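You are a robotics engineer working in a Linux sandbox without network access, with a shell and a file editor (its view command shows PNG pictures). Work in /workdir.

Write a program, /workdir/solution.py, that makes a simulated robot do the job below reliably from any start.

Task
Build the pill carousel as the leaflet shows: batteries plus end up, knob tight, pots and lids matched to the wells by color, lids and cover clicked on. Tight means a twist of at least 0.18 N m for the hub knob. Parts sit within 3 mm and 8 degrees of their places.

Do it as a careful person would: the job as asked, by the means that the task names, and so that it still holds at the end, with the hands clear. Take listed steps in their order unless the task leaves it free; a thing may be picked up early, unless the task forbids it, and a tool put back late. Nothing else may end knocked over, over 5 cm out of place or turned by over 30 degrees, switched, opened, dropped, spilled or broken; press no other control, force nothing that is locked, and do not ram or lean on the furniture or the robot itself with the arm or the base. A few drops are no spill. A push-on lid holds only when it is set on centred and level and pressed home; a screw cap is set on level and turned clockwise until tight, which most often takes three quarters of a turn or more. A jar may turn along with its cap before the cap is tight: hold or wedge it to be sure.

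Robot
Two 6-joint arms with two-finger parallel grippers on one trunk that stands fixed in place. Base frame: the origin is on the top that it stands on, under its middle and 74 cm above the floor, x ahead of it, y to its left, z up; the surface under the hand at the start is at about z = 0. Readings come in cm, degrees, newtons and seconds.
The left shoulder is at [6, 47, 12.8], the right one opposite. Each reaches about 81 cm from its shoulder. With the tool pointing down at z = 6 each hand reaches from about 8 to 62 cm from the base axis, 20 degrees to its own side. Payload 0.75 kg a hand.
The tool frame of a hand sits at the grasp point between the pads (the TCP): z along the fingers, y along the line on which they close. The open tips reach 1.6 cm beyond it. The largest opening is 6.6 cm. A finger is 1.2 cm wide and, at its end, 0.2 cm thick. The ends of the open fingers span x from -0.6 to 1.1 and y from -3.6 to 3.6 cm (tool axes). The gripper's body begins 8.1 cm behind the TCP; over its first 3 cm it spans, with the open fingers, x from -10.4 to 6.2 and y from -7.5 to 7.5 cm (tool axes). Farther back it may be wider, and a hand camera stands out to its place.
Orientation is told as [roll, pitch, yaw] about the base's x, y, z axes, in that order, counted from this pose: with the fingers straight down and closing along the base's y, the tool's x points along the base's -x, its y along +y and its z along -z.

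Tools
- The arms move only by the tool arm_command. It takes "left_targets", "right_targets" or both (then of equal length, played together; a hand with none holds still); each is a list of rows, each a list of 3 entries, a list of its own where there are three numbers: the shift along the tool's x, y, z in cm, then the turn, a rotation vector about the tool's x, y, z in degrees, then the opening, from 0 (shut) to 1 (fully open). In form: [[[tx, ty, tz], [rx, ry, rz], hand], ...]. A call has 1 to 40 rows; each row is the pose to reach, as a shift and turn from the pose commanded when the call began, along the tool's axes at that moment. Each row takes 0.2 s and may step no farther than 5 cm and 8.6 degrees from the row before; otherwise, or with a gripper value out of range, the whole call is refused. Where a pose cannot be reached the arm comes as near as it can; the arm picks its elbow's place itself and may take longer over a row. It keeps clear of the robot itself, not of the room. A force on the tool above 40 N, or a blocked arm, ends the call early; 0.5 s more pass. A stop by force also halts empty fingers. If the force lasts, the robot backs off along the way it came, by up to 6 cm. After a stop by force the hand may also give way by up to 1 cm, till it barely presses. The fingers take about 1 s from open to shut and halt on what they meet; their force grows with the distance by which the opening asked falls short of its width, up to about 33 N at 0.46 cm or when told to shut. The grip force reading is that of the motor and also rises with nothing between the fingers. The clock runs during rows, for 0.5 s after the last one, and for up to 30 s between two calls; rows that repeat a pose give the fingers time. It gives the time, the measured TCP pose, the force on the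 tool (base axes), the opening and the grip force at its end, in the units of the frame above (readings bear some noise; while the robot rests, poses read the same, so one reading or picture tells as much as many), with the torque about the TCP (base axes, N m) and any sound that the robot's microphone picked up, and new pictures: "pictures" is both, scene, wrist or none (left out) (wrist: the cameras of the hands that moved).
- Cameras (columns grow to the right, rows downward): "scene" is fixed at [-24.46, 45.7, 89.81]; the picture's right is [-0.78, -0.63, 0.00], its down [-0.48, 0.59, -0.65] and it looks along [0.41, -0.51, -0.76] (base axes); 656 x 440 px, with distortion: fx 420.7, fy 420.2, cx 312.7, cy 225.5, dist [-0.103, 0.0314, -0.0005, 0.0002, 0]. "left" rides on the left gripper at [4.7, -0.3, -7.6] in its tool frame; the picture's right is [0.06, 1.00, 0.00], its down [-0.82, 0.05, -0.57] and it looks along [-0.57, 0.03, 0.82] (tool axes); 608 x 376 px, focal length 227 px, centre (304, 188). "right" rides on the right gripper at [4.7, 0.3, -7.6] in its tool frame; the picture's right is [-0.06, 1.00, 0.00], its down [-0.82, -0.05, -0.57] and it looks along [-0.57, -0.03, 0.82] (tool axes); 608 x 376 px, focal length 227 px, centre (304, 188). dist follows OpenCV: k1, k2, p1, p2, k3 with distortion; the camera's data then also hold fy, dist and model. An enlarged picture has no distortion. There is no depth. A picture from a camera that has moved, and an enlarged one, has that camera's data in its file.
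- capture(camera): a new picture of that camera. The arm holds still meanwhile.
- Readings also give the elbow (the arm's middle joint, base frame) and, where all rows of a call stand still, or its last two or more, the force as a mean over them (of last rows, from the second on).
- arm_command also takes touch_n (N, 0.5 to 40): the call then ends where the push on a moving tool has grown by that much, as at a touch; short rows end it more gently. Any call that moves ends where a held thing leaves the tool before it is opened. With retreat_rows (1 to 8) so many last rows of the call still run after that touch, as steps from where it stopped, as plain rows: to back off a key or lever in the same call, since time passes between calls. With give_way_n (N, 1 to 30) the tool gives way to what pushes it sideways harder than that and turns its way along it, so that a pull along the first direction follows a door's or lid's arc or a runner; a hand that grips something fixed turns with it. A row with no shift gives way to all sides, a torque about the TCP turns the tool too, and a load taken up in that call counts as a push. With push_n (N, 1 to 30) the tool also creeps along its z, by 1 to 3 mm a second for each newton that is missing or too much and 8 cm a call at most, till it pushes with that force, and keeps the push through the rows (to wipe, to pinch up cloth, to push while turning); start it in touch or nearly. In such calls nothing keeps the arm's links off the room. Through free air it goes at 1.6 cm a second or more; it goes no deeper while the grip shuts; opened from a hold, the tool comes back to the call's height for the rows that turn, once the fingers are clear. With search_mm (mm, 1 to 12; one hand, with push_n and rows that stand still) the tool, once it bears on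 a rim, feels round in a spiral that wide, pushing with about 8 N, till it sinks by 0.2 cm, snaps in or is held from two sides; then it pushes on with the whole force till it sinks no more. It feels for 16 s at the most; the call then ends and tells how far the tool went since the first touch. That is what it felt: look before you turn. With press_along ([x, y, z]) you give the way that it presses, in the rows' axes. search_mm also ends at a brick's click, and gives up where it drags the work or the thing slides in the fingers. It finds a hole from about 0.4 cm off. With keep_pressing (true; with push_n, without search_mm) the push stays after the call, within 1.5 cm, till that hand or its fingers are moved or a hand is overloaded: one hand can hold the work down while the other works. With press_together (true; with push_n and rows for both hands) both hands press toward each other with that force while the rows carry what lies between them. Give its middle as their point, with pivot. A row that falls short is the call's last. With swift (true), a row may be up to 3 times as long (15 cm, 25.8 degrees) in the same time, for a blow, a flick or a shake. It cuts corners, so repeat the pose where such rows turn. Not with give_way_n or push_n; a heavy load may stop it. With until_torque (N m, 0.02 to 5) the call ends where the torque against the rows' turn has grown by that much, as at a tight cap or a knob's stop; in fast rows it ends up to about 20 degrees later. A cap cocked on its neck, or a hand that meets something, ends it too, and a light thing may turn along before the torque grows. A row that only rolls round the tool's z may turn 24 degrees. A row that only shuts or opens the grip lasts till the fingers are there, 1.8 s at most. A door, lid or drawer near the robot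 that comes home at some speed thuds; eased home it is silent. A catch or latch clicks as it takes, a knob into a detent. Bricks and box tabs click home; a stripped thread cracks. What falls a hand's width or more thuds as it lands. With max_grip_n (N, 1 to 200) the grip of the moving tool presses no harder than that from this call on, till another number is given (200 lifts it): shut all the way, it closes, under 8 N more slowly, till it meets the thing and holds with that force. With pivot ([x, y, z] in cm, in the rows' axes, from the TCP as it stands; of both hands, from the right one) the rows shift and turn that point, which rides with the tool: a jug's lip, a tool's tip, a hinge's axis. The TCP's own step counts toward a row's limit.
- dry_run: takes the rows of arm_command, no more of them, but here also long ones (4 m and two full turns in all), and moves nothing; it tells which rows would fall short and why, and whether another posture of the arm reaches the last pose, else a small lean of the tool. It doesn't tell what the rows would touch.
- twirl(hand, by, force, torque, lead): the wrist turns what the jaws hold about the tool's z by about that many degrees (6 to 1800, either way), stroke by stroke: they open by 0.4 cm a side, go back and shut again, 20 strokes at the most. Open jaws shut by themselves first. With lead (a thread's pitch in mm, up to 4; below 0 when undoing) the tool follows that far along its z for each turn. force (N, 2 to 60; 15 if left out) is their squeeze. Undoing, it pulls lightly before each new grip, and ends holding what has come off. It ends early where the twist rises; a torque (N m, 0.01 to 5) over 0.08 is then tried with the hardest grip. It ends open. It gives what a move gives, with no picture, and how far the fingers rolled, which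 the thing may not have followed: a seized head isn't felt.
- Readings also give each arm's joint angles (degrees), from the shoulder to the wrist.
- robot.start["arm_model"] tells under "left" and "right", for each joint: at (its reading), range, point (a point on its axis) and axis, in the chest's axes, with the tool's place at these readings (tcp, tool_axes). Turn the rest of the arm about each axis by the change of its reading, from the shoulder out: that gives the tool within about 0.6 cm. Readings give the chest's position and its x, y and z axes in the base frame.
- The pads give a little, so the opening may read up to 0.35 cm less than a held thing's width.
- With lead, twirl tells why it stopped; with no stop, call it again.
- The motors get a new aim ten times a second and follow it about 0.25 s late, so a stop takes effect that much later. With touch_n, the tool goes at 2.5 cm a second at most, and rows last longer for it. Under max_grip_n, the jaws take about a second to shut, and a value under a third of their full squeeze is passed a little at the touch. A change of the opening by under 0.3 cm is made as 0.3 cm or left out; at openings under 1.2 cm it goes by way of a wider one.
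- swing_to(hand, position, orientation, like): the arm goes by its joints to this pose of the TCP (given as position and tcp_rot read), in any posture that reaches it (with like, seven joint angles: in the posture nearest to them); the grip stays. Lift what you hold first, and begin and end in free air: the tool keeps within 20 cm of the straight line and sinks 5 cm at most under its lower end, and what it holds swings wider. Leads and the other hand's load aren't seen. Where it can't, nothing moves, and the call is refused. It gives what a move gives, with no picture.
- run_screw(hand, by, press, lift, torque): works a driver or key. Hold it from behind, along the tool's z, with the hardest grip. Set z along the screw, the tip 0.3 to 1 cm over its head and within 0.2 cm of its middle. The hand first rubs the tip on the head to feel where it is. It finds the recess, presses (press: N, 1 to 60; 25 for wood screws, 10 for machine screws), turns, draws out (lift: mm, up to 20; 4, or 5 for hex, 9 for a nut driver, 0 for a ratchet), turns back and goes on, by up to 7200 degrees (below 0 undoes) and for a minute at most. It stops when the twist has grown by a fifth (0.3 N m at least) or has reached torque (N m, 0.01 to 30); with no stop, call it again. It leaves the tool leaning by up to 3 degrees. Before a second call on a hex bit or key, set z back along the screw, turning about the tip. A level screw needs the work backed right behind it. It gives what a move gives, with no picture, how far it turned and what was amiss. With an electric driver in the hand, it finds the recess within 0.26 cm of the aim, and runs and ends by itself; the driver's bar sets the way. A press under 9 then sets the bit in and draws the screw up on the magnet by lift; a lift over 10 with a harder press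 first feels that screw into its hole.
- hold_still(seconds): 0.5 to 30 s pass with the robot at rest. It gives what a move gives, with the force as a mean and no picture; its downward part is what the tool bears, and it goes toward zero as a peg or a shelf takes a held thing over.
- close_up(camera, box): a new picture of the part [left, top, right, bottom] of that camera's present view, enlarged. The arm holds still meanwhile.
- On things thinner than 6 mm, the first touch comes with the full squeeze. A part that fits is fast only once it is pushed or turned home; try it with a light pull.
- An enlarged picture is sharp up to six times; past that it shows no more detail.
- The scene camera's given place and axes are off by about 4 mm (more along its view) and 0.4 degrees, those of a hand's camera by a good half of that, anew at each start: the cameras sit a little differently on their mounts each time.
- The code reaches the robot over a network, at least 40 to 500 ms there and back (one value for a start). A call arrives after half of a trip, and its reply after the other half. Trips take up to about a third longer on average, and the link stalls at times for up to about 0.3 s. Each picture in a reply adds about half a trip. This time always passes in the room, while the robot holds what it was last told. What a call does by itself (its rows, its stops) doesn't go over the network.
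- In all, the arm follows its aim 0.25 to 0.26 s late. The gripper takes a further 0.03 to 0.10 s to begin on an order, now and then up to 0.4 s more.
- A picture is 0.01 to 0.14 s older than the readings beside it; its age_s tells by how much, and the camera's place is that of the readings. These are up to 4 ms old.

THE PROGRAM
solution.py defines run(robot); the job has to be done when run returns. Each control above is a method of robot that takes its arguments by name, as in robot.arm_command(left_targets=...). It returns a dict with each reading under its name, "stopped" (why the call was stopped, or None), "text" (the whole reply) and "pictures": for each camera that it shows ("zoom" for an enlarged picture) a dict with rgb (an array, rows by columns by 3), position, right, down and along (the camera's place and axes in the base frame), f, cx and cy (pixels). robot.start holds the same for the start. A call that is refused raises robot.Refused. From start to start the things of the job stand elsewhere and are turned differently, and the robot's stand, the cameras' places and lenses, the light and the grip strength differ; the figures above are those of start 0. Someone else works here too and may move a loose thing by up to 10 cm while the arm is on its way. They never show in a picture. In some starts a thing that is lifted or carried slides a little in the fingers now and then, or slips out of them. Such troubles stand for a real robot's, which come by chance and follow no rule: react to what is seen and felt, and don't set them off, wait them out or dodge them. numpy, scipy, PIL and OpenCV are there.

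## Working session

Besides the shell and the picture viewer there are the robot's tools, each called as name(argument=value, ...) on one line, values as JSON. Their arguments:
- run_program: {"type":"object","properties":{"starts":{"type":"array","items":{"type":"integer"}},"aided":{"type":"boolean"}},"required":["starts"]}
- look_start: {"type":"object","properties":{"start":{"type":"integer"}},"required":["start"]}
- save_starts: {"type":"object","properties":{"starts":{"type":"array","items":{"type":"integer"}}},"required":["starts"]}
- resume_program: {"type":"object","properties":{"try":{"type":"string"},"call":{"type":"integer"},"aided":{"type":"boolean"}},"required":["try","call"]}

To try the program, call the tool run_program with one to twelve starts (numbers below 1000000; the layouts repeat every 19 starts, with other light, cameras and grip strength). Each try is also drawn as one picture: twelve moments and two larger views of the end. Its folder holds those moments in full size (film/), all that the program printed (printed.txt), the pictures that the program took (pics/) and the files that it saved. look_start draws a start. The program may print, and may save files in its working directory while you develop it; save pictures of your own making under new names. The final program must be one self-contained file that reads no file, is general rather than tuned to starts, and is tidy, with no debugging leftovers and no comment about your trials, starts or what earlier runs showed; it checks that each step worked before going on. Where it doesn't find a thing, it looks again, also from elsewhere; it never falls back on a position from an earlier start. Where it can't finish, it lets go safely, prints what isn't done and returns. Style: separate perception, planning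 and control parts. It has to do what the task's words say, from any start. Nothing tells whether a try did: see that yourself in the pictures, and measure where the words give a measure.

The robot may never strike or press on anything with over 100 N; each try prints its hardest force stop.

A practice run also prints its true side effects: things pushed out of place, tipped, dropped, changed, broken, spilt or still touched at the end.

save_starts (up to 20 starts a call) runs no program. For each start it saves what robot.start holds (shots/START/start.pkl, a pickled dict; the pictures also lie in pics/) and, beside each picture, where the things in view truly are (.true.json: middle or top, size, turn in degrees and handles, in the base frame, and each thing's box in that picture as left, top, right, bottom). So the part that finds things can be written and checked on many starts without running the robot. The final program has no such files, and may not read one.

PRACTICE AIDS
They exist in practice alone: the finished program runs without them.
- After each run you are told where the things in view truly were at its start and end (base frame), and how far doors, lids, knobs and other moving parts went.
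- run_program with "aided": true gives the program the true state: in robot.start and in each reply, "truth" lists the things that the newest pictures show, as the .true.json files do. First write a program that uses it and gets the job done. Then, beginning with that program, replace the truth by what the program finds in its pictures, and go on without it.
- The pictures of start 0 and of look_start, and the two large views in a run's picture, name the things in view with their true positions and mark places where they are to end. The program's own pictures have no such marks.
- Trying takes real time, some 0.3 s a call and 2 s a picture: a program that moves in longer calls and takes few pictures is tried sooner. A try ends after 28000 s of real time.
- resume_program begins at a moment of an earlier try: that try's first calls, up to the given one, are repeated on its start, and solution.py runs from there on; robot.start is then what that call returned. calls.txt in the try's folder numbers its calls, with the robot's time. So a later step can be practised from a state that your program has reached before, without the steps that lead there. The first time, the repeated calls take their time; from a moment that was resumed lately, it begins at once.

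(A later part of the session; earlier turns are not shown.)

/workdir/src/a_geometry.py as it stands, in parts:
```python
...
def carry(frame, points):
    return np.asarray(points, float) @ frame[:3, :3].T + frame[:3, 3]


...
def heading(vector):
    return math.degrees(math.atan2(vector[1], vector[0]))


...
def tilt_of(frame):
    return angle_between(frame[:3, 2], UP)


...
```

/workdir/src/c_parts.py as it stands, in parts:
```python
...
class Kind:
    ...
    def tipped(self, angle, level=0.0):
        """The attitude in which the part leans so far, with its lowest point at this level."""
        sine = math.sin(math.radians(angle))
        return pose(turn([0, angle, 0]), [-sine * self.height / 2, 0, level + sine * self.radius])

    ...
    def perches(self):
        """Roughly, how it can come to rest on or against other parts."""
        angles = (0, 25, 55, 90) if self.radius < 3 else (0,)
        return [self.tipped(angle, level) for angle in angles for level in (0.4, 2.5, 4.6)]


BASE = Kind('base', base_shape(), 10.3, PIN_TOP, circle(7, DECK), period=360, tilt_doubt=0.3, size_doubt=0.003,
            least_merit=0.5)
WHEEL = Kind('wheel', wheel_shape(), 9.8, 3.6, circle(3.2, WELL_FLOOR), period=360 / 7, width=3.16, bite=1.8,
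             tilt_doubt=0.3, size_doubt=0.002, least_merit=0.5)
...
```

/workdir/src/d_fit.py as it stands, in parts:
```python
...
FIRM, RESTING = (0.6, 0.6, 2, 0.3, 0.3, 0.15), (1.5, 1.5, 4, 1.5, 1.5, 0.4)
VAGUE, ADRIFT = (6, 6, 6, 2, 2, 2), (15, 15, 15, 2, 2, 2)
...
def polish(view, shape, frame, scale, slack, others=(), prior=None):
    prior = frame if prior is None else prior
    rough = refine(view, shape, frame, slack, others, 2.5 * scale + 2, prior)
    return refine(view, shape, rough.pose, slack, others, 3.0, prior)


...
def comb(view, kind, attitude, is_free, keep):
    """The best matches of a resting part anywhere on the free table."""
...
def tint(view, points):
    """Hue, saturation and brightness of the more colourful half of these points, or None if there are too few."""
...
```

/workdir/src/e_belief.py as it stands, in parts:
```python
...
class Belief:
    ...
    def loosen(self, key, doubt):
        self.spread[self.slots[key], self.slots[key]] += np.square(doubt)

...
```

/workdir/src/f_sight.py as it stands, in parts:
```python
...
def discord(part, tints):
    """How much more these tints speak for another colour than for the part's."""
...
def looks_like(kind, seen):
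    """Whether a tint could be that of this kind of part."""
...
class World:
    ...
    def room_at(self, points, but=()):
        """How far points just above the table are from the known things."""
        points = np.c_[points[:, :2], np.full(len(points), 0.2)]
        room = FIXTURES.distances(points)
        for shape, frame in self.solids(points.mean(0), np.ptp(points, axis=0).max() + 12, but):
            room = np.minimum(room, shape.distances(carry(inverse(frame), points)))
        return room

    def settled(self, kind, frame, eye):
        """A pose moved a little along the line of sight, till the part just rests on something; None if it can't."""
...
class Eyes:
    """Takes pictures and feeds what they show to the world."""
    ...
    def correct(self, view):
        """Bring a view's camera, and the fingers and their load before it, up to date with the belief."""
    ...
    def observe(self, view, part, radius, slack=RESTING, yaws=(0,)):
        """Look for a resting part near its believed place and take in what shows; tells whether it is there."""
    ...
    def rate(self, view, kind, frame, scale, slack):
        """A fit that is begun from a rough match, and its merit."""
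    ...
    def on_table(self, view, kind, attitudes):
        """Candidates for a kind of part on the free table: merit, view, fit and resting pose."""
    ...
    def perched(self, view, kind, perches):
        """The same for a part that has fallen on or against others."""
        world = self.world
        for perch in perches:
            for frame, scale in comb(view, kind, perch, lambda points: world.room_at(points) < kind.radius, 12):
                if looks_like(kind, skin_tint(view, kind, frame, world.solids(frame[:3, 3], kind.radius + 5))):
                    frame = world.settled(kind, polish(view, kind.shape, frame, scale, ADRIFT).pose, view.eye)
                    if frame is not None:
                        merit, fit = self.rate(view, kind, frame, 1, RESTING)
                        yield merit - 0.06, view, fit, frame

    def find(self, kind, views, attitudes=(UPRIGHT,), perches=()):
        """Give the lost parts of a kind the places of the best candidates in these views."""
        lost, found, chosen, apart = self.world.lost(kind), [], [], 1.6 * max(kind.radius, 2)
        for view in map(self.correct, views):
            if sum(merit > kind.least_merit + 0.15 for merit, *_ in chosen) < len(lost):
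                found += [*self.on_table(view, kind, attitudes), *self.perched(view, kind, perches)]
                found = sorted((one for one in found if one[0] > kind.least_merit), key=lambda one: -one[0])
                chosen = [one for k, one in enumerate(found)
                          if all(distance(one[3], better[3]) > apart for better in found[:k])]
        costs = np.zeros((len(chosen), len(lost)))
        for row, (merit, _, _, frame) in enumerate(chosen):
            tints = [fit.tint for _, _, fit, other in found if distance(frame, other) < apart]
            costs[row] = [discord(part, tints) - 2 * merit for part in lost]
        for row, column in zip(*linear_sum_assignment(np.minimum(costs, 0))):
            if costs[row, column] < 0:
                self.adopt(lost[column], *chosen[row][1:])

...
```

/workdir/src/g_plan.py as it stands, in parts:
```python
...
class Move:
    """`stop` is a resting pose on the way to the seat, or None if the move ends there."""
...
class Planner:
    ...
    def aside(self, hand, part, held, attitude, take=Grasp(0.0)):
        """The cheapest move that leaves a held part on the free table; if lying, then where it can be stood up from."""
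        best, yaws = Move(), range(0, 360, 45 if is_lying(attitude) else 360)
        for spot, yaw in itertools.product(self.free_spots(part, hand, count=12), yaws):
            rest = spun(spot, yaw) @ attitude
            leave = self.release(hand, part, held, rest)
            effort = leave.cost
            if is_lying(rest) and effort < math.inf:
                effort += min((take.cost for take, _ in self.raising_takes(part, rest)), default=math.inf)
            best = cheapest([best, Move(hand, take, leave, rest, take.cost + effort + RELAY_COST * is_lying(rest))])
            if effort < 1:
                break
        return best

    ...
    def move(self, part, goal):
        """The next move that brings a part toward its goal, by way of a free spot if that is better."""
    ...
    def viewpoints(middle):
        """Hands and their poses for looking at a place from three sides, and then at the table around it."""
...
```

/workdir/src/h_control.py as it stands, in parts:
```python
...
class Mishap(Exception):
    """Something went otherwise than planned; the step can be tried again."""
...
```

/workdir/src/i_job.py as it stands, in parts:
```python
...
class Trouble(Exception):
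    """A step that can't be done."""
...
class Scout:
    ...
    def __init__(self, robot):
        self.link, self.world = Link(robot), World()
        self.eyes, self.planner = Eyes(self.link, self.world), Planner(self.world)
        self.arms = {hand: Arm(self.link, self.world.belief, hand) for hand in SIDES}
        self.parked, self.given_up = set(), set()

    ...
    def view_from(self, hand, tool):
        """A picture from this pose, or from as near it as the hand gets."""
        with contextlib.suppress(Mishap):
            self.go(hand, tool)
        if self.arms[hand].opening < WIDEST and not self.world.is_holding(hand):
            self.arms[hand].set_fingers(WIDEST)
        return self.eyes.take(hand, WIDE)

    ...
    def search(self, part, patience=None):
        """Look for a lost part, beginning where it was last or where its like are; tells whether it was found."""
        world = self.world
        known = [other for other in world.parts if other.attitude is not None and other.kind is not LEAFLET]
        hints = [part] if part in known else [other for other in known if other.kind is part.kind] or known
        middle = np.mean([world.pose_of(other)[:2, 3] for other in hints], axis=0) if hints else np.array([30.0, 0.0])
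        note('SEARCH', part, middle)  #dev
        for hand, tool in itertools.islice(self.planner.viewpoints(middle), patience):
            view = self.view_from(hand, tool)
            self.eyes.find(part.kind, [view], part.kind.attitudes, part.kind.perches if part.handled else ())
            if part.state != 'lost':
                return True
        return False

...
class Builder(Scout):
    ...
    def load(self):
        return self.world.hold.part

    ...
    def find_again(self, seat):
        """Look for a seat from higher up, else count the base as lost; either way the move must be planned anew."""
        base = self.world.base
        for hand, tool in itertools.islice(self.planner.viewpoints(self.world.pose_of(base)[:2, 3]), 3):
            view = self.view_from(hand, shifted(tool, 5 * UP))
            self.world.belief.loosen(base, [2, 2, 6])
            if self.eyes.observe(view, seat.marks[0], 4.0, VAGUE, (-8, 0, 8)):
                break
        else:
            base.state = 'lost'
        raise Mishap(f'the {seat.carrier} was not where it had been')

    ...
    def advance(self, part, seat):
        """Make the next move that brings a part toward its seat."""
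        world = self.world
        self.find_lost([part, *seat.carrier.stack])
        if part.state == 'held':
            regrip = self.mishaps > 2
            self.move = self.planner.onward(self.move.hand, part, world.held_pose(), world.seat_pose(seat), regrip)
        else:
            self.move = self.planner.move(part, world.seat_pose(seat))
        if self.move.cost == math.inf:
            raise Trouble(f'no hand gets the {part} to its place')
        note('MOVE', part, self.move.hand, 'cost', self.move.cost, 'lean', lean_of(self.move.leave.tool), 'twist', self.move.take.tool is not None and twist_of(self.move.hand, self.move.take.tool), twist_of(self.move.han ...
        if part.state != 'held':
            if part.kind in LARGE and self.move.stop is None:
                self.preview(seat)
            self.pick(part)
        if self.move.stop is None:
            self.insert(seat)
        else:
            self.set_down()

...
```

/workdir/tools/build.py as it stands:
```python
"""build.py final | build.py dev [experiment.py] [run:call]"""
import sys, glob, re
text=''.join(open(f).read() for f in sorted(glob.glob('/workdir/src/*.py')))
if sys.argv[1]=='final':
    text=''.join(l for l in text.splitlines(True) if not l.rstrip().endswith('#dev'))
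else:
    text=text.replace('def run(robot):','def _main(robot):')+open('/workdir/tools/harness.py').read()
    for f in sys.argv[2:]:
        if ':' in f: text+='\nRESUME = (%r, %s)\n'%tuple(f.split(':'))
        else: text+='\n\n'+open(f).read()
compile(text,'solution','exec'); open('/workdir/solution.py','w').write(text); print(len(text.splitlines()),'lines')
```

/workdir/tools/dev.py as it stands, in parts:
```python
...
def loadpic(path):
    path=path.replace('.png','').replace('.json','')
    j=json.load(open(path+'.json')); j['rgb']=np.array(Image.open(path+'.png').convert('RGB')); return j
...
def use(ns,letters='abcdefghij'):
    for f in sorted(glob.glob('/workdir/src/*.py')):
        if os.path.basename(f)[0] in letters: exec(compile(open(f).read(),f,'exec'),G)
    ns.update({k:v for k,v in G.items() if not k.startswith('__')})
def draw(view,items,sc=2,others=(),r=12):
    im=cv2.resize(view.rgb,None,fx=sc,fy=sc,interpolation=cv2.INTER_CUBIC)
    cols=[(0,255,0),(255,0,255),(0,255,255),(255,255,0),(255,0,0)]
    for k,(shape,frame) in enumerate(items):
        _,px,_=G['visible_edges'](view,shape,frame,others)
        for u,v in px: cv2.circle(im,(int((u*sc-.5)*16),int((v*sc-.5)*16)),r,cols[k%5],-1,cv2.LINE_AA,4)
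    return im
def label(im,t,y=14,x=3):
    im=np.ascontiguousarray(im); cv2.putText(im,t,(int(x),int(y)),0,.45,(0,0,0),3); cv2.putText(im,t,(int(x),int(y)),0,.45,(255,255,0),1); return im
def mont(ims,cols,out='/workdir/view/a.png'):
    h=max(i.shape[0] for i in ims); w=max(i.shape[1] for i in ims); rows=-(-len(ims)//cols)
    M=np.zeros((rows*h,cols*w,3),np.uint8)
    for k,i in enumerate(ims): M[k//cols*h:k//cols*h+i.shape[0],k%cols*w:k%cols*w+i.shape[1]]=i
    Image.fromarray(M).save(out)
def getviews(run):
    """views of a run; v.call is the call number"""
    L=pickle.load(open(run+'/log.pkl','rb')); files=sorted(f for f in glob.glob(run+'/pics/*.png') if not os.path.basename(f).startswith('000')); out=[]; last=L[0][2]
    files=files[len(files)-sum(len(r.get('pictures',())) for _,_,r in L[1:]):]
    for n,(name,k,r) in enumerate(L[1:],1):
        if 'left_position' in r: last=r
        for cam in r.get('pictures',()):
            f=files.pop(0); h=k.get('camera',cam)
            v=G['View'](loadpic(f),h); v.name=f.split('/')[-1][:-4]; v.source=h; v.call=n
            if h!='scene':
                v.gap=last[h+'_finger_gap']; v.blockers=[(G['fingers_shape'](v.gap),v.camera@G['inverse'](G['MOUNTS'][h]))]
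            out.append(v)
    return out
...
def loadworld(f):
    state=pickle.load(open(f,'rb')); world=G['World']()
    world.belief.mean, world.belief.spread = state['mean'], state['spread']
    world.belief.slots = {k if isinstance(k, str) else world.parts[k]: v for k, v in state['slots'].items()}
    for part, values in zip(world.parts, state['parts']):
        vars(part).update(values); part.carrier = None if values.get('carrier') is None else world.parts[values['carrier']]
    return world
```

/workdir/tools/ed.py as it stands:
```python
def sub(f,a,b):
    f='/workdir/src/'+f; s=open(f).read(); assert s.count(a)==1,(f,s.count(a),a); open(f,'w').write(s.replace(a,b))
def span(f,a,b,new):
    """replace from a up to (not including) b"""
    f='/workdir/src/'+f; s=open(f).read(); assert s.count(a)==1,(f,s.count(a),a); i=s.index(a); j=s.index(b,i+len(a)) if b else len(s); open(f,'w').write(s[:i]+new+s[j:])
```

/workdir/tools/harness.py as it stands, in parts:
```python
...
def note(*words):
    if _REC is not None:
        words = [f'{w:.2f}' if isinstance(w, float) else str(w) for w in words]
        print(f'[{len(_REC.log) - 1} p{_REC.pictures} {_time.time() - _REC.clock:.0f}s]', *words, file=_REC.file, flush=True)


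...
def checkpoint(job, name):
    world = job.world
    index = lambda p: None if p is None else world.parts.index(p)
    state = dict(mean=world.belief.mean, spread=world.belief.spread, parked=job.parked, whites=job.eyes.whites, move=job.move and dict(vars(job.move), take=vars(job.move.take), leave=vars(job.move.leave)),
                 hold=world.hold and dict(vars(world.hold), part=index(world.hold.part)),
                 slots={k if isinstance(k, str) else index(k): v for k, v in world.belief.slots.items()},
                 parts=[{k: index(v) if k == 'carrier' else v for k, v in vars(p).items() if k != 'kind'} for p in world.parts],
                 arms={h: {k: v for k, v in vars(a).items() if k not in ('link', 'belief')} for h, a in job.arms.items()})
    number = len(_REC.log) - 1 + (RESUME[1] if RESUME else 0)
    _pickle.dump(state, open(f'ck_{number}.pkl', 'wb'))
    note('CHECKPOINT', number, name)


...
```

```bash
cd /workdir; for s in 3 8 12; do echo "=== $s"; grep -n "INJECT\|found .* \(pot\|lid\)\|GAVE UP\|MISHAP\|MOVE .* \(pot\|lid\)\|CHECKPOINT.*\(pot\|lid\)" runs/048_start$s/notes.txt | sed -n '/CHECKPOINT.*green pot/,$p' | cut -d: -f2- | sed 's/ twist.*stop/ stop/; s/ over .*//; s/ sup \([0-9.]*\).*/ sup \1/' | grep -v "injected drop" | cut -c1-120 | head -${N:-62}; done
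```

```text
=== 3
[260 p60 800s] CHECKPOINT 260 green pot
[260 p60 802s] MOVE green pot right cost 3.14 lean -0.00 stop [18.   1.5]
[274 p62 850s] MOVE green pot left cost 0.13 lean -0.00 stop None
[281 p63 872s] INJECT green pot row 9 of 21 [31.71  7.64 11.86]
[294 p66 1224s] found green pot [  29.14  -10.55 -164.77] sup 0.69
[294 p66 1224s] GAVE UP green pot no hand gets the green pot to its place
=== 8
[306 p68 843s] CHECKPOINT 306 green pot
[306 p68 844s] MOVE green pot right cost 2.31 lean -0.00 stop None
[313 p69 860s] INJECT green pot row 19 of 24 [40.27 -8.15  6.67]
[321 p71 878s] CHECKPOINT 321 yellow pot
[321 p71 879s] MOVE yellow pot right cost 0.35 lean -0.00 stop None
[328 p72 900s] INJECT yellow pot row 19 of 30 [ 34.84 -12.96  11.68]
[337 p73 1021s] found yellow pot [  35.91  -18.74 -180.35] sup 0.74
[337 p73 1021s] MOVE yellow pot right cost 1.95 lean -26.54 stop [ 21. -24.]
[346 p75 1080s] MISHAP the yellow pot has slid in the fingers 
[348 p75 1087s] MOVE yellow pot right cost 0.34 lean 1.31 stop None
[360 p78 1132s] CHECKPOINT 360 orange pot
[360 p78 1133s] MOVE orange pot right cost 2.38 lean -0.00 stop None
[367 p79 1152s] INJECT orange pot row 22 of 28 [30.49 -5.26  8.22]
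[380 p83 1198s] MISHAP the orange pot does not sit in its place 
[381 p83 1202s] MOVE orange pot right cost 0.30 lean 0.47 stop [12. -6.]
[390 p85 1235s] MISHAP the orange pot has slid in the fingers 
[392 p85 1240s] MOVE orange pot right cost 0.57 lean -5.43 stop None
[404 p88 1292s] CHECKPOINT 404 red pot
[404 p88 1293s] MOVE red pot right cost 0.24 lean -0.00 stop None
[410 p89 1313s] INJECT red pot row 11 of 17 [ 26.76 -11.39   6.55]
[423 p93 1349s] MISHAP the red pot does not sit in its place 
[424 p93 1355s] MOVE red pot right cost 0.40 lean -0.00 stop None
[426 p94 1362s] MISHAP the red pot is not where it was 
[430 p95 1449s] found red pot [ 23.15 -13.92   0.19] sup 0.83
[430 p95 1451s] MOVE red pot right cost 0.21 lean -0.00 stop None
[448 p99 1522s] CHECKPOINT 448 pink pot
[448 p99 1524s] MOVE pink pot right cost 0.45 lean -0.00 stop None
[454 p100 1536s] INJECT pink pot row 6 of 18 [ 31.25 -27.38  11.64]
[463 p101 1602s] found pink pot [ 33.33 -33.88   0.03] sup 0.82
[463 p101 1604s] MOVE pink pot right cost 0.71 lean -0.00 stop None
[479 p105 1653s] CHECKPOINT 479 purple pot
[479 p105 1654s] MOVE purple pot right cost 0.62 lean -0.00 stop None
[486 p106 1670s] INJECT purple pot row 16 of 26 [ 33.78 -20.    11.69]
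[499 p109 1948s] found purple pot [ 35.02 -18.63 -97.43] sup 0.63
[499 p109 1949s] MOVE purple pot right cost 4.35 lean -32.31 stop [ 20.65 -22.35]
[512 p111 1989s] MOVE purple pot right cost 0.51 lean -37.00 stop [ 21. -24.]
[525 p113 2011s] MOVE purple pot right cost 0.60 lean -0.00 stop None
[544 p117 2048s] CHECKPOINT 544 blue pot
[544 p117 2050s] MOVE blue pot right cost 0.54 lean -0.00 stop None
[550 p118 2060s] INJECT blue pot row 19 of 24 [ 40.13 -13.72   6.4 ]
[558 p120 2071s] CHECKPOINT 558 green lid
[558 p120 2072s] MOVE green lid right cost 0.48 lean -0.00 stop None
[565 p121 2081s] INJECT green lid row 19 of 24 [40.17 -7.84  8.97]
[578 p125 2103s] MISHAP the green lid does not sit in its place 
[579 p125 2106s] MOVE green lid right cost 2.93 lean -0.00 stop None
[585 p126 2116s] MISHAP stopped in row 1 (right hand): the held thing left the tool; the commanded pose is now the measu
[587 p126 2122s] MOVE green lid right cost 3.05 lean -0.00 stop None
[590 p127 2126s] MISHAP the green lid is not where it was 
[596 p129 2308s] found green lid [ 46.94 -12.63   0.16] sup 0.66
[596 p129 2309s] MOVE green lid right cost 0.76 lean -0.00 stop None
[612 p135 2389s] MISHAP the green pot was not where it had been 
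[622 p139 2450s] GAVE UP green lid the base is nowhere to be seen
=== 12
[252 p60 751s] CHECKPOINT 252 green pot
[252 p60 752s] MOVE green pot right cost 3.27 lean -0.00 stop [18.  -1.5]
[266 p62 795s] MOVE green pot left cost 0.25 lean -0.00 stop None
[273 p63 817s] INJECT green pot row 16 of 21 [39.77 12.18  6.67]
[281 p65 840s] CHECKPOINT 281 yellow pot
[281 p65 842s] MOVE yellow pot right cost 3.20 lean -0.00 stop [18.  -1.5]
[290 p66 864s] INJECT yellow pot row 6 of 21 [ 27.63 -21.79   6.53]
[299 p67 923s] found yellow pot [ 31.21 -27.13  -0.  ] sup 0.91
[299 p67 924s] MOVE yellow pot right cost 3.35 lean -0.00 stop [18.  -1.5]
[311 p69 1001s] MOVE yellow pot left cost 0.19 lean -0.00 stop None
[332 p73 1081s] CHECKPOINT 332 orange pot
[332 p73 1083s] MOVE orange pot right cost 3.21 lean -0.00 stop [18.  -1.5]
[346 p75 1137s] MOVE orange pot left cost 0.16 lean -0.00 stop None
[353 p76 1157s] INJECT orange pot row 9 of 16 [29.13 12.71  7.4 ]
[366 p80 1198s] MISHAP the orange pot does not sit in its place 
[367 p80 1204s] MOVE orange pot left cost 0.20 lean -0.00 stop None
[373 p81 1221s] MISHAP the fingers missed the orange pot 
[378 p82 1280s] found orange pot [27.72 10.79 82.26] sup 0.90
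[378 p82 1281s] MOVE orange pot left cost 0.20 lean -0.00 stop None
[396 p86 1377s] CHECKPOINT 396 red pot
[396 p86 1379s] MOVE red pot left cost 2.39 lean -0.00 stop None
[403 p87 1397s] INJECT red pot row 14 of 19 [27.63  8.96  7.69]
[416 p91 1434s] MISHAP the red pot does not sit in its place 
[417 p91 1440s] MOVE red pot left cost 0.90 lean -0.00 stop None
[425 p93 1462s] MISHAP the red pot has slid in the fingers 
[427 p93 1468s] MOVE red pot left cost 0.13 lean -20.64 stop [24.  22.5]
[433 p94 1489s] MOVE red pot left cost 0.40 lean -0.00 stop None
[450 p98 1533s] CHECKPOINT 450 pink pot
[450 p98 1535s] MOVE pink pot right cost 1.54 lean 10.00 stop None
[459 p99 1553s] INJECT pink pot row 9 of 19 [30.1  -0.71 11.96]
[468 p100 1630s] found pink pot [  30.87    5.32 -113.19] sup 0.64
[468 p100 1631s] MOVE pink pot left cost 3.35 lean -27.19 stop [11.76  7.67]
[471 p101 1657s] MISHAP the pink pot is not where it was 
[475 p102 1748s] found pink pot [ 30.45   5.11 176.65] sup 0.71
[475 p102 1749s] MOVE pink pot left cost 0.17 lean 6.24 stop [12.   4.5]
[477 p103 1768s] MISHAP the yellow lid is not where it was 
[481 p104 1778s] found yellow lid [ 47.77 -12.86  -0.09] sup 0.70
[481 p104 1778s] MOVE pink pot left cost 0.17 lean 6.24 stop [12.   4.5]
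[484 p105 1785s] MISHAP the pink pot is not where it was 
[488 p106 1867s] found pink pot [29.92  4.22 93.22] sup 0.71
[492 p107 1885s] found yellow lid [ 47.77 -12.87  -0.05] sup 0.70
[492 p107 1885s] MOVE pink pot left cost 0.16 lean -20.81 stop [12.   4.5]
[499 p108 1895s] MISHAP the fingers missed the pink pot 
[504 p109 1973s] found pink pot [ 30.92   3.21 124.68] sup 0.70
[504 p109 1975s] MOVE pink pot left cost 0.76 lean -44.60 stop [12.  3.]
[510 p110 1996s] MISHAP the fingers missed the pink pot 
[516 p111 2089s] found pink pot [ 30.85   3.68 137.96] sup 0.72
[516 p111 2090s] MOVE pink pot left cost 0.52 lean -14.77 stop [12.  3.]
[518 p112 2105s] MISHAP the pink lid is not where it was 
[522 p113 2112s] found pink lid [ 39.67 -19.25  -0.03] sup 0.67
[522 p113 2112s] MOVE pink pot left cost 0.28 lean -14.77 stop [12.   4.5]
[525 p114 2118s] MISHAP the pink lid is not where it was 
[529 p115 2125s] found pink lid [ 39.62 -19.22  -0.  ] sup 0.65
[529 p115 2126s] MOVE pink pot left cost 0.09 lean -24.77 stop [12.   4.5]
[536 p116 2136s] MISHAP the fingers missed the pink pot 
[542 p117 2218s] found pink pot [29.67  5.23 -0.43] sup 0.72
[542 p117 2220s] MOVE pink pot left cost 0.10 lean -0.00 stop None
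[548 p118 2244s] MISHAP the fingers missed the pink pot 
[553 p119 2332s] found pink pot [ 30.96   3.19 121.  ] sup 0.71
[553 p119 2333s] MOVE pink pot right cost 3.98 lean -12.12 stop [21.73 -6.02]
[557 p120 2367s] MISHAP the pink pot is not where it was 
[562 p121 2468s] found pink pot [29.75  5.01 63.4 ] sup 0.72
```

```bash
cd /workdir/tools && cat > a8.py <<'EOF'
from dev import *
use(globals())
ims=[]
for run,ps in (('048_start12',(100,101,102,108,109,117)),('048_start8',(125,127,129,135)),('048_start3',(65,66))):
    fs=sorted(glob.glob(f'/workdir/runs/{run}/pics/*zoom.png'))
    for p in ps:
        ims.append(label(cv2.resize(loadpic(fs[p-1])['rgb'],(456,282),interpolation=cv2.INTER_AREA),f'{run[4:]} p{p}'))
mont(ims,3)
EOF
python a8.py
```

```text
(no output)
```

View /workdir/view/a.png

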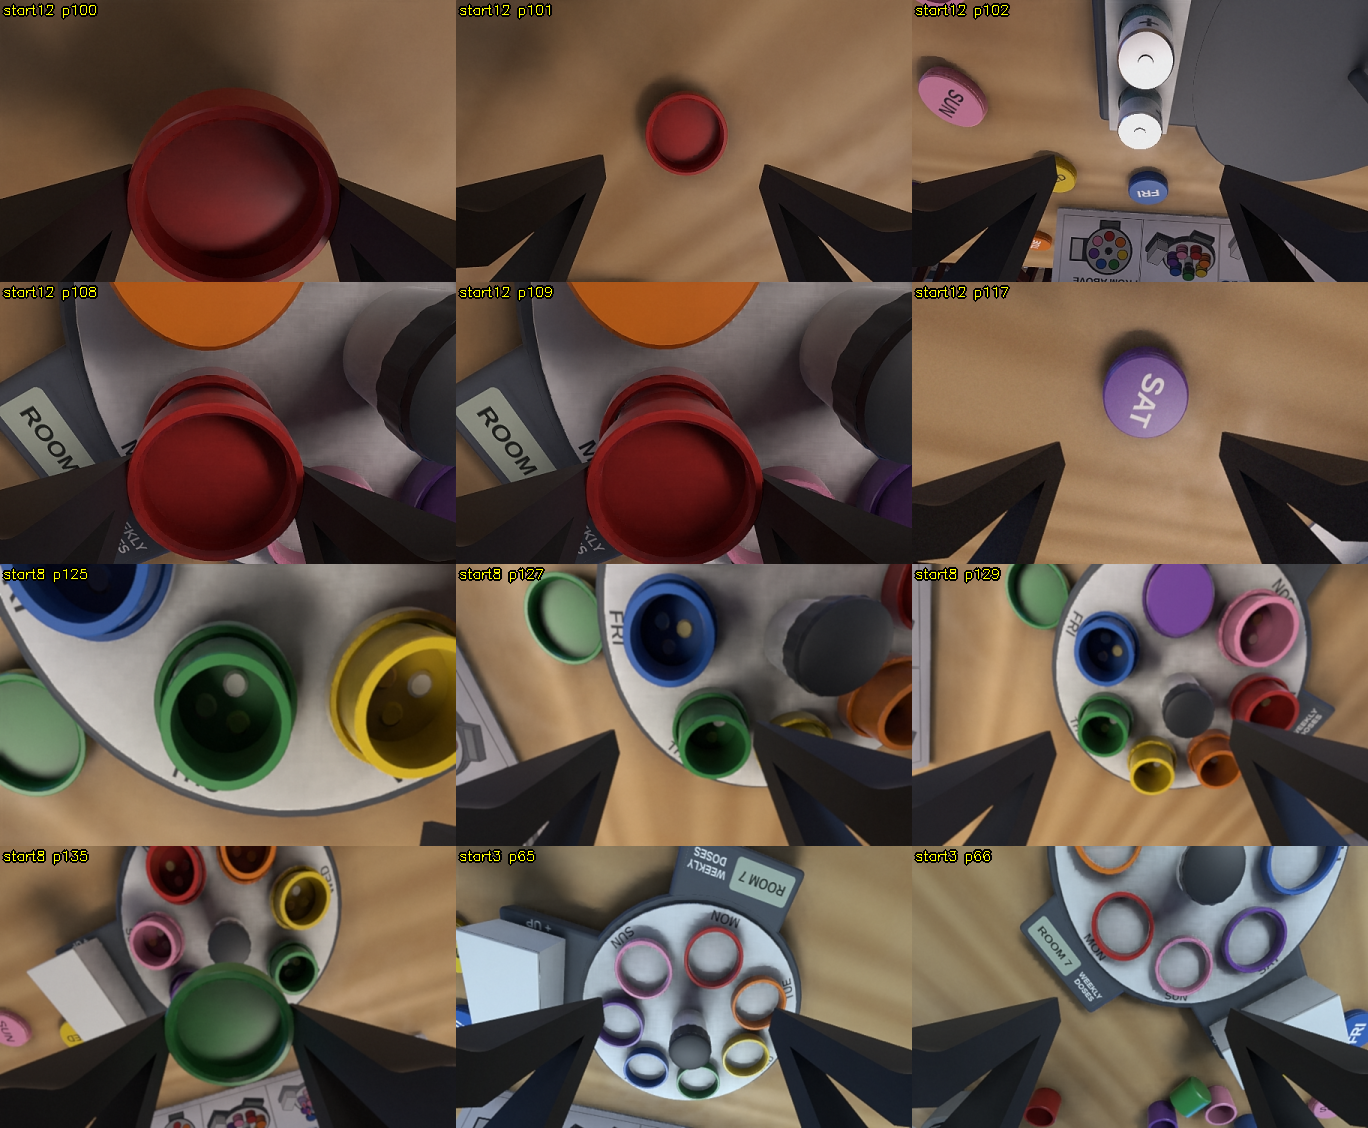

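```bash
cd /workdir/tools && ls ../runs/048_start12/pics/*zoom.png | wc -l; grep END ../runs/048_start12/notes.txt; ls ../runs/048_start12/pics/ | head -20 | tr '\n' ' '; ls ../runs/048_start12/film | head -20; sed -n '/^\[459 /,/^\[500 /p' ../runs/048_start12/notes.txt | grep "cand\|observe\|found\|gripped" | awk '!/cand/ || $8>0.6' | cut -c1-200 | head -30
```

```text
299
[1624 p299 8062s] END cpu 1968.50 peak MB 260
000_left.json 000_left.png 000_right.json 000_right.png 000_scene.json 000_scene.png 006_zoom.json 006_zoom.png 010_zoom.json 010_zoom.png 012_zoom.json 012_zoom.png 015_zoom.json 015_zoom.png 018_zoom.json 018_zoom.png 020_zoom.json 020_zoom.png 023_zoom.json 023_zoom.png 00_0s.png
01_52s.png
02_203s.png
03_324s.png
04_503s.png
05_1016s.png
06_1255s.png
07_1812s.png
08_2273s.png
09_2793s.png
10_3811s.png
11_4150s.png
[459 p99 1552s]    gripped pink pot gap 3.68 27.30 off [ 0.11 -0.04 -0.13]
[468 p100 1571s]    cand pot right merit 0.63 0.63 105 [29.62  2.08  3.8 ] 0.15 tilt 2.34 [329.9    0.31   0.34] True True
[468 p100 1571s]    cand pot right merit 0.84 0.84 66 [27.82  8.68  3.04] -9.40 tilt 0.95 [359.87   0.89   0.22] True True
[468 p100 1571s]    cand pot right merit 0.79 0.79 62 [30.11 13.52  3.12] -10.47 tilt 0.87 [19.86  0.98  0.27] True True
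[468 p100 1577s]    cand pot right merit 0.64 0.64 101 [29.67  2.2   3.73] -139.24 tilt 3.65 [327.9    0.35   0.36] True True
[468 p100 1577s]    cand pot right merit 0.63 0.63 101 [29.66  2.23  3.71] -80.25 tilt 3.93 [321.33   0.34   0.38] True True
[468 p100 1583s]    cand pot right merit 0.63 0.63 100 [29.85  3.    3.86] -127.97 tilt 22.10 [302.02   0.3    0.38] True True
[468 p100 1583s]    cand pot right merit 0.62 0.62 99 [29.8   3.2   3.72] -93.93 tilt 23.65 [295.98   0.29   0.38] True True
[468 p100 1584s]    cand pot right merit 0.61 0.61 101 [29.48  2.26  3.5 ] -68.08 tilt 3.36 [313.64   0.32   0.37] True True
[468 p100 1590s]    cand pot right merit 0.62 0.62 99 [29.55  3.74  4.02] -68.17 tilt 33.83 [328.84   0.38   0.4 ] True True
[468 p100 1591s]    cand pot right merit 0.63 0.63 100 [29.79  3.13  3.82] -100.61 tilt 23.51 [304.02   0.31   0.38] True True
[468 p100 1591s]    cand pot right merit 0.62 0.62 101 [30.03  2.97  3.99] -128.77 tilt 23.69 [301.13   0.3    0.35] True True
[468 p100 1591s]    cand pot right merit 0.61 0.61 99 [30.65  3.38  4.11] -163.04 tilt 35.32 [325.02   0.37   0.34] True True
[468 p100 1597s]    cand pot right merit 0.64 0.64 98 [30.8   5.09  4.73] -113.35 tilt 62.15 [330.84   0.36   0.34] True True
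[468 p100 1603s]    cand pot right merit 0.64 0.64 98 [30.81  5.07  4.77] -113.55 tilt 62.44 [328.96   0.33   0.35] True True
[468 p100 1603s]    cand pot right merit 0.64 0.64 99 [30.84  4.98  5.02] -114.51 tilt 63.98 [331.85   0.37   0.37] True True
[468 p100 1604s]    cand pot right merit 0.62 0.62 99 [29.59  3.86  4.05] -74.09 tilt 36.12 [323.25   0.38   0.37] True True
[468 p100 1610s]    cand pot right merit 0.64 0.64 101 [30.25  3.84  4.7 ] -112.48 tilt 43.95 [326.39   0.36   0.38] True True
[468 p100 1610s]    cand pot right merit 0.63 0.63 99 [30.72  3.45  4.25] -141.40 tilt 38.25 [324.87   0.35   0.33] True True
[468 p100 1630s] found pink pot [  30.87    5.32 -113.19] sup 0.64 [328.96   0.33   0.35]
[471 p101 1657s]    observe pink pot left sup 0.33 175 miss [ 1.05 -0.95 -0.26] [ 0.92 -0.29  1.17] sur inf now [  30.87    5.32 -113.19] tint [320.54   0.11   0.52]
[475 p102 1668s]    cand pot left merit 0.65 0.65 99 [34.03  4.58  4.2 ] -0.03 tilt 2.39 [271.61   0.37   0.21] True True
[475 p102 1669s]    cand pot left merit 0.65 0.65 99 [34.02  4.59  4.21] -0.07 tilt 2.26 [271.61   0.37   0.21] True True
[475 p102 1669s]    cand pot left merit 0.69 0.69 108 [29.65  5.46  4.12] -0.23 tilt 3.27 [338.74   0.34   0.32] True True
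[475 p102 1669s]    cand pot left merit 0.64 0.64 124 [28.02  9.67  4.48] 0.06 tilt 7.55 [1.19 0.7  0.47] True True
[475 p102 1670s]    cand pot left merit 0.65 0.65 135 [30.05 14.34  4.14] 0.16 tilt 7.01 [21.27  0.94  0.24] True True
[475 p102 1670s]    cand pot left merit 0.93 0.93 105 [35.59 15.46  2.93] 2.90 tilt 1.12 [43.11  0.95  0.22] True True
[475 p102 1677s]    cand pot left merit 0.80 0.90 69 [28.42  8.09  3.36] 132.77 tilt 23.11 [0.98 0.84 0.26] True True
[475 p102 1677s]    cand pot left merit 0.81 0.91 70 [28.35  8.2   3.28] 86.54 tilt 20.69 [2.21 0.84 0.24] True True
[475 p102 1678s]    cand pot left merit 0.66 0.66 99 [34.07  4.52  4.16] 116.54 tilt 3.18 [269.43   0.39   0.22] True True
```

```bash
cd /workdir/tools && sed -i "s|files=sorted(f for f in glob.glob(run+'/pics/\*.png') if not os.path.basename(f).startswith('000'))|files=sorted((f for f in glob.glob(run+'/pics/*.png') if not os.path.basename(f).startswith('000')),key=lambda f:int(os.path.basename(f).split('_')[0]))|" dev.py && cat > a8.py <<'EOF'
from dev import *
use(globals())
ims=[]
for run,ps in (('048_start12',(100,101,102,109)),('048_start8',(73,107,108,109,110))):
    fs=sorted(glob.glob(f'/workdir/runs/{run}/pics/*zoom.png'),key=lambda f:int(os.path.basename(f).split('_')[0]))
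    for p in ps:
        ims.append(label(cv2.resize(loadpic(fs[p-1])['rgb'],(456,282),interpolation=cv2.INTER_AREA),f'{run[4:]} p{p}'))
mont(ims,3)
EOF
python a8.py
```

```text
(no output)
```

View /workdir/view/a.png

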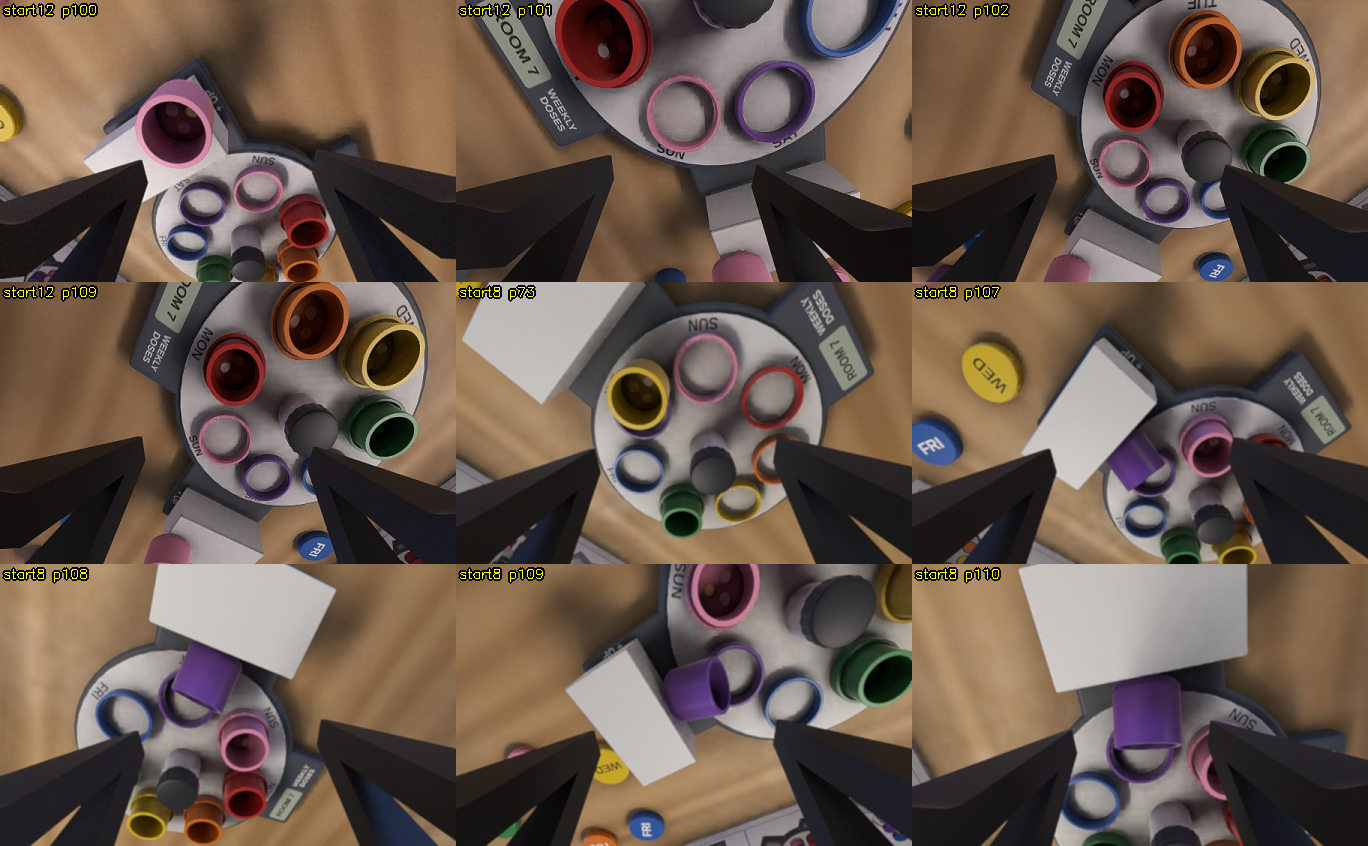

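```bash
cd /workdir/tools && cat > /tmp/e.py <<'EOF'
from ed import *
span('c_parts.py','''        angles = (0, 25, 55, 90)''','''

BASE = Kind''','''        leaning = itertools.product((25, 55, 90), (0.8, 3.2)) if self.radius < 3 else ()
        return [self.tipped(0, level) for level in (0.8, 2.5, 4.2, 6.1, 7.7)] + [self.tipped(*way) for way in leaning]
''')
span('f_sight.py','''        world = self.world
        for perch in perches:''','''    def find(''','''        def is_filled(frame):
            return frame is not None and looks_like(kind, tint(view, carry(frame, kind.skin * [0.35, 0.35, 1])))

        for perch in perches:
            for frame, scale in comb(view, kind, perch, lambda points: self.world.room_at(points) < kind.radius, 12):
                if is_filled(frame):
                    frame = self.world.settled(kind, polish(view, kind.shape, frame, scale, ADRIFT).pose, view.eye)
                if is_filled(frame):
                    merit, fit = self.rate(view, kind, frame, 1, RESTING)
                    yield merit - 0.04, view, fit, frame

''')
span('i_job.py','''        note('SEARCH', part, middle)''','''            if part.state != 'lost':
                return True''','''        perches = part.kind.perches if part.handled and part in self.sought else ()
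        self.sought.add(part)
        note('SEARCH', part, middle, len(perches))  #dev
        for hand, tool in itertools.islice(self.planner.viewpoints(middle), patience):
            self.eyes.find(part.kind, [self.view_from(hand, tool)], part.kind.attitudes, perches)
''')
sub('i_job.py','''        """Look for a lost part, beginning where it was last or where its like are; tells whether it was found."""
''','''        """Look for a lost part, beginning where it was last or where its like are; tells whether it was found.

        A part that may have fallen is looked for on the table first, and from then on also on top of the others.
        """
''')
sub('i_job.py','self.parked, self.given_up = set(), set()','self.parked, self.sought, self.given_up = set(), set(), set()')
sub('i_job.py','''        if self.move.cost == math.inf:
            raise Trouble(f'no hand gets the {part} to its place')
''','''        if self.move.cost == math.inf:
            if part.state == 'held' or self.setbacks > 3:
                raise Trouble(f'no hand gets the {part} to its place')
            part.state, self.move = 'lost', None
            raise Mishap(f'the {part} cannot be gripped where it seems to be')
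''')
sub('i_job.py','''            self.world.belief.loosen(base, [2, 2, 6])
            if self.eyes.observe(view, seat.marks[0], 4.0, VAGUE, (-8, 0, 8)):
''','''            self.world.belief.loosen(base, [2, 2, 6])
            self.world.belief.loosen(seat.marks[0], [0, 0, 10])
            if self.eyes.observe(view, seat.marks[0], 4.0, VAGUE, range(-24, 25, 8)):
''')
sub('../tools/harness.py',"move=job.move and dict(vars(job.move), take=vars(job.move.take), leave=vars(job.move.leave)),","move=job.move and job.move.take and dict(vars(job.move), take=vars(job.move.take), leave=vars(job.move.leave)),")
EOF
PYTHONPATH=.:$PYTHONPATH python /tmp/e.py
cat > a9.py <<'EOF'
from dev import *
use(globals())
cases={'0':(('048_start12',450,'pink',(100,102,109)),('046_start304',161,None,(47,))),'1':(('048_start8',321,'yellow',(73,)),('048_start8',479,'purple',(107,108,109)))}[sys.argv[1]]
ims=[]
for run,ck,col,ps in cases:
    V=getviews('/workdir/runs/'+run)
    for p in ps:
        w=loadworld(f'/workdir/runs/{run}/ck_{ck}.pkl'); v=V[p-1]
        eyes=Eyes.__new__(Eyes); eyes.world,eyes.belief,eyes.whites=w,w.belief,pickle.load(open(f'/workdir/runs/{run}/ck_{ck}.pkl','rb'))['whites']
        part=w.pots[col] if col else w.bushing; part.state='lost'; t=time.time(); k=part.kind
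        eyes.correct(v); c=sorted([*eyes.on_table(v,k,k.attitudes),*eyes.perched(v,k,k.perches)],key=lambda o:-o[0])
        c=[o for o in c if discord(part,[o[2].tint])<1]
        print(run,p,'%.0fs'%(time.time()-t),[('%.2f'%o[0],o[3][:3,3].round(1).tolist(),int(tilt_of(o[3])),int(heading(o[3][:3,2]))) for o in c[:4]])
        ims.append(label(draw(v,[(k.shape,o[3]) for o in c[:1] if o[0]>k.least_merit],sc=1,r=14),f'{run} {p}'))
mont(ims,2,f'/tmp/m{sys.argv[1]}.png')
EOF
python a9.py 0 & python a9.py 1; wait; python -c "
from dev import *
mont([np.array(Image.open(f'/tmp/m{i}.png')) for i in (0,1)],1)"
```

```text
048_start12 100 40s [('0.85', [30.8, -5.9, 7.7], 1, 42), ('0.55', [31.1, -5.1, 8.0], 13, -117), ('0.48', [29.1, 2.0, 3.8], 53, 94), ('0.29', [31.6, 2.4, 3.8], 59, 98)]
048_start12 102 51s [('0.21', [30.0, -2.9, 7.8], 6, 82), ('0.00', [32.2, -9.9, 0.0], 0, 0), ('-0.04', [40.6, 12.2, 2.3], 3, -142), ('-0.04', [35.6, 15.5, 2.8], 1, 11)]
048_start12 109 55s [('0.58', [34.8, 4.6, 4.5], 56, -72), ('0.21', [30.4, -3.1, 7.5], 1, -175), ('0.00', [32.4, -10.0, 0.0], 0, 0), ('-0.04', [40.0, 12.1, 2.8], 1, -7)]
046_start304 47 13s [('0.58', [14.7, 0.5, 3.1], 88, -164), ('0.50', [14.0, -0.5, 0.9], 89, -162), ('0.45', [11.3, -1.0, 1.8], 61, 26), ('0.43', [11.1, -0.9, 2.1], 68, 23)]
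048_start8 73 54s [('0.68', [34.7, -18.2, 4.1], 9, -126), ('0.68', [34.9, -18.1, 3.6], 11, -127), ('0.67', [34.9, -18.1, 3.7], 11, -128), ('0.67', [35.3, -17.9, 3.9], 19, -139)]
048_start8 107 49s [('0.36', [33.5, -19.5, 4.1], 85, -7), ('0.33', [32.8, -20.6, 8.0], 15, -121), ('0.33', [35.8, -18.5, 2.7], 18, 161), ('0.22', [32.5, -20.6, 7.0], 11, -4)]
048_start8 108 48s [('0.48', [36.3, -20.5, 5.7], 82, 177), ('0.44', [33.0, -20.2, 5.8], 96, -2), ('0.35', [35.6, -18.4, 4.0], 7, -83), ('0.35', [35.7, -18.4, 4.1], 9, -98)]
048_start8 109 47s [('0.55', [34.5, -21.8, 5.1], 66, 81), ('0.44', [35.2, -17.7, 3.8], 9, 167), ('0.39', [35.1, -17.9, 4.2], 9, 149), ('0.35', [35.5, -16.0, 5.3], 89, -97)]
```

```bash
cd /workdir/tools && cat > /tmp/e.py <<'EOF'
from ed import *
sub('g_plan.py','best, yaws = Move(), range(','best, yaws = Move(hand), range(')
EOF
PYTHONPATH=.:$PYTHONPATH python /tmp/e.py; python build.py final && python lint.py; cat mock.py | head -50; python build.py dev; cp -r ../src ../bak/src_18
```

```text
2276 lines
single use: ['__str__', 'run']
undefined: set()
2277 lines; >120: 0 >130: 0 >140: 0 max 120
["                print(f'Setback with the {part}: {mishap}.')", "        print('The carousel is built.')", '        print(f\'Stopped: {trouble}. Not fitted: {", ".join(left) or "nothing"}.\')']
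"""kinematic dry run of the job from a checkpoint: mock.py RUN [CALL]"""
from dev import *
import traceback
use(globals())
class Robot:
    class Refused(Exception): pass
    def __init__(s):
        s.start=pickle.load(open('/workdir/shots/0/start.pkl','rb')); s.r={k:v for k,v in s.start.items() if k!='pictures'}; s.r['text']=''; s.r['stopped']=None
        s.aim={h:pose(Rotation.from_euler('xyz',s.r[h+'_tcp_rot'],degrees=True).as_matrix()@TOOL_DOWN,s.r[h+'_position']) for h in SIDES}; s.calls=0; s.time=0; s.strokes=0
    def out(s,h,**k):
        q=joints_for(h,s.aim[h]); T=tool_at(h,q+0.46*gravity_load(h,q))
        s.r=dict(s.r,text='',stopped=None); s.r[h+'_position']=T[:3,3].tolist(); s.r[h+'_tcp_rot']=Rotation.from_matrix(T[:3,:3]@TOOL_DOWN).as_euler('xyz',degrees=True).tolist(); s.r[h+'_ft_torque']=[0,0,.5]; s.r.update(k); s.calls+=1
        return s.r
    def swing_to(s,hand,position,orientation,like):
        s.aim[hand]=pose(Rotation.from_euler('xyz',orientation,degrees=True).as_matrix()@TOOL_DOWN,position); return s.out(hand)
    def dry_run(s,**k): return {'text':''}
    def arm_command(s,**k):
        h='left' if 'left_targets' in k else 'right'; rows=k[h+'_targets']; assert 0<len(rows)<=40; last=np.eye(4)
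        for t,r,g in rows:
            T=pose(turn(r),t); roll=abs(r[0])+abs(r[1])+np.abs(t).sum()<1e-6
            assert np.linalg.norm(T[:3,3]-last[:3,3])<=5 and angle_apart(T,last)<=(24 if roll else 8.6) and 0<=g<=1; last=T
        s.aim[h]=s.aim[h]@last; s.time+=.2*len(rows)+.5; extra={h+'_finger_gap':g*6.6 if g else (job.world.hold.part.kind.width-.12 if job.world.hold else 0)}
        if 'until_torque' in k:
            s.strokes+=1
            if s.strokes==7: extra['stopped']='torque'
        return s.out(h,**extra)
def main(ck,verbose=False,tweak=None):
    global job
    G['checkpoint']=lambda *a:None; G['_traceback']=traceback
    G['note']=lambda *w:print(*[f'{x:.1f}' if isinstance(x,float) else x for x in w]) if any(k in str(w[0]) for k in (('MOVE',) if verbose else ())+('MISHAP','tight','Trace','SEARCH','INSPECT')) else None
    robot=Robot(); job=Builder(robot); w=loadworld(ck) if isinstance(ck,str) else ck
    for h in SIDES: w.belief.mean[w.belief.slots[h]]=0
    job.world=job.eyes.world=job.planner.world=w; job.eyes.belief=w.belief
    for a in job.arms.values(): a.belief=w.belief
    if tweak: tweak(w)
    e=job.eyes; e.take=lambda *a,**k:None; e.correct=lambda v:v; e.observe=lambda *a,**k:True; e.missing=lambda *a:[]; e.measure_hold=lambda *a:True
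    e.measure_seated=lambda v,p:w.pose_of(p); job.fits_fingers=lambda kind:job.arm.opening==0
    press=Arm.press
    def fake(arm,point,force):
        if force>=17: job.link.sounds+='snap'
    Arm.press=fake; Arm.band=lambda s,j:np.zeros(6)
    moves=[]; adv=job.pick
    def pick(part):
        b=job.planner.berth(job.move.hand,job.move.take.tool,hand_points(min(part.kind.width+2*job.move.take.play,6.6))[0])
        if b<1.2: print('  berth',part,round(b,2),'cost',round(job.move.cost,1),'lean',round(lean_of(job.move.take.tool)))
        moves.append((str(part),job.move.hand[0],round(job.move.cost,1),round(math.degrees(math.asin(job.move.leave.tool[2,0]))*-1),job.move.stop is not None)); adv(part)
    job.pick=pick
    insp=job.inspect; state=[0]
    def inspect():
        state[0]+=1; w.belief.mean[w.belief.slots[w.wheel][2]]=5 if state[0]==1 else 0
2400 lines
```

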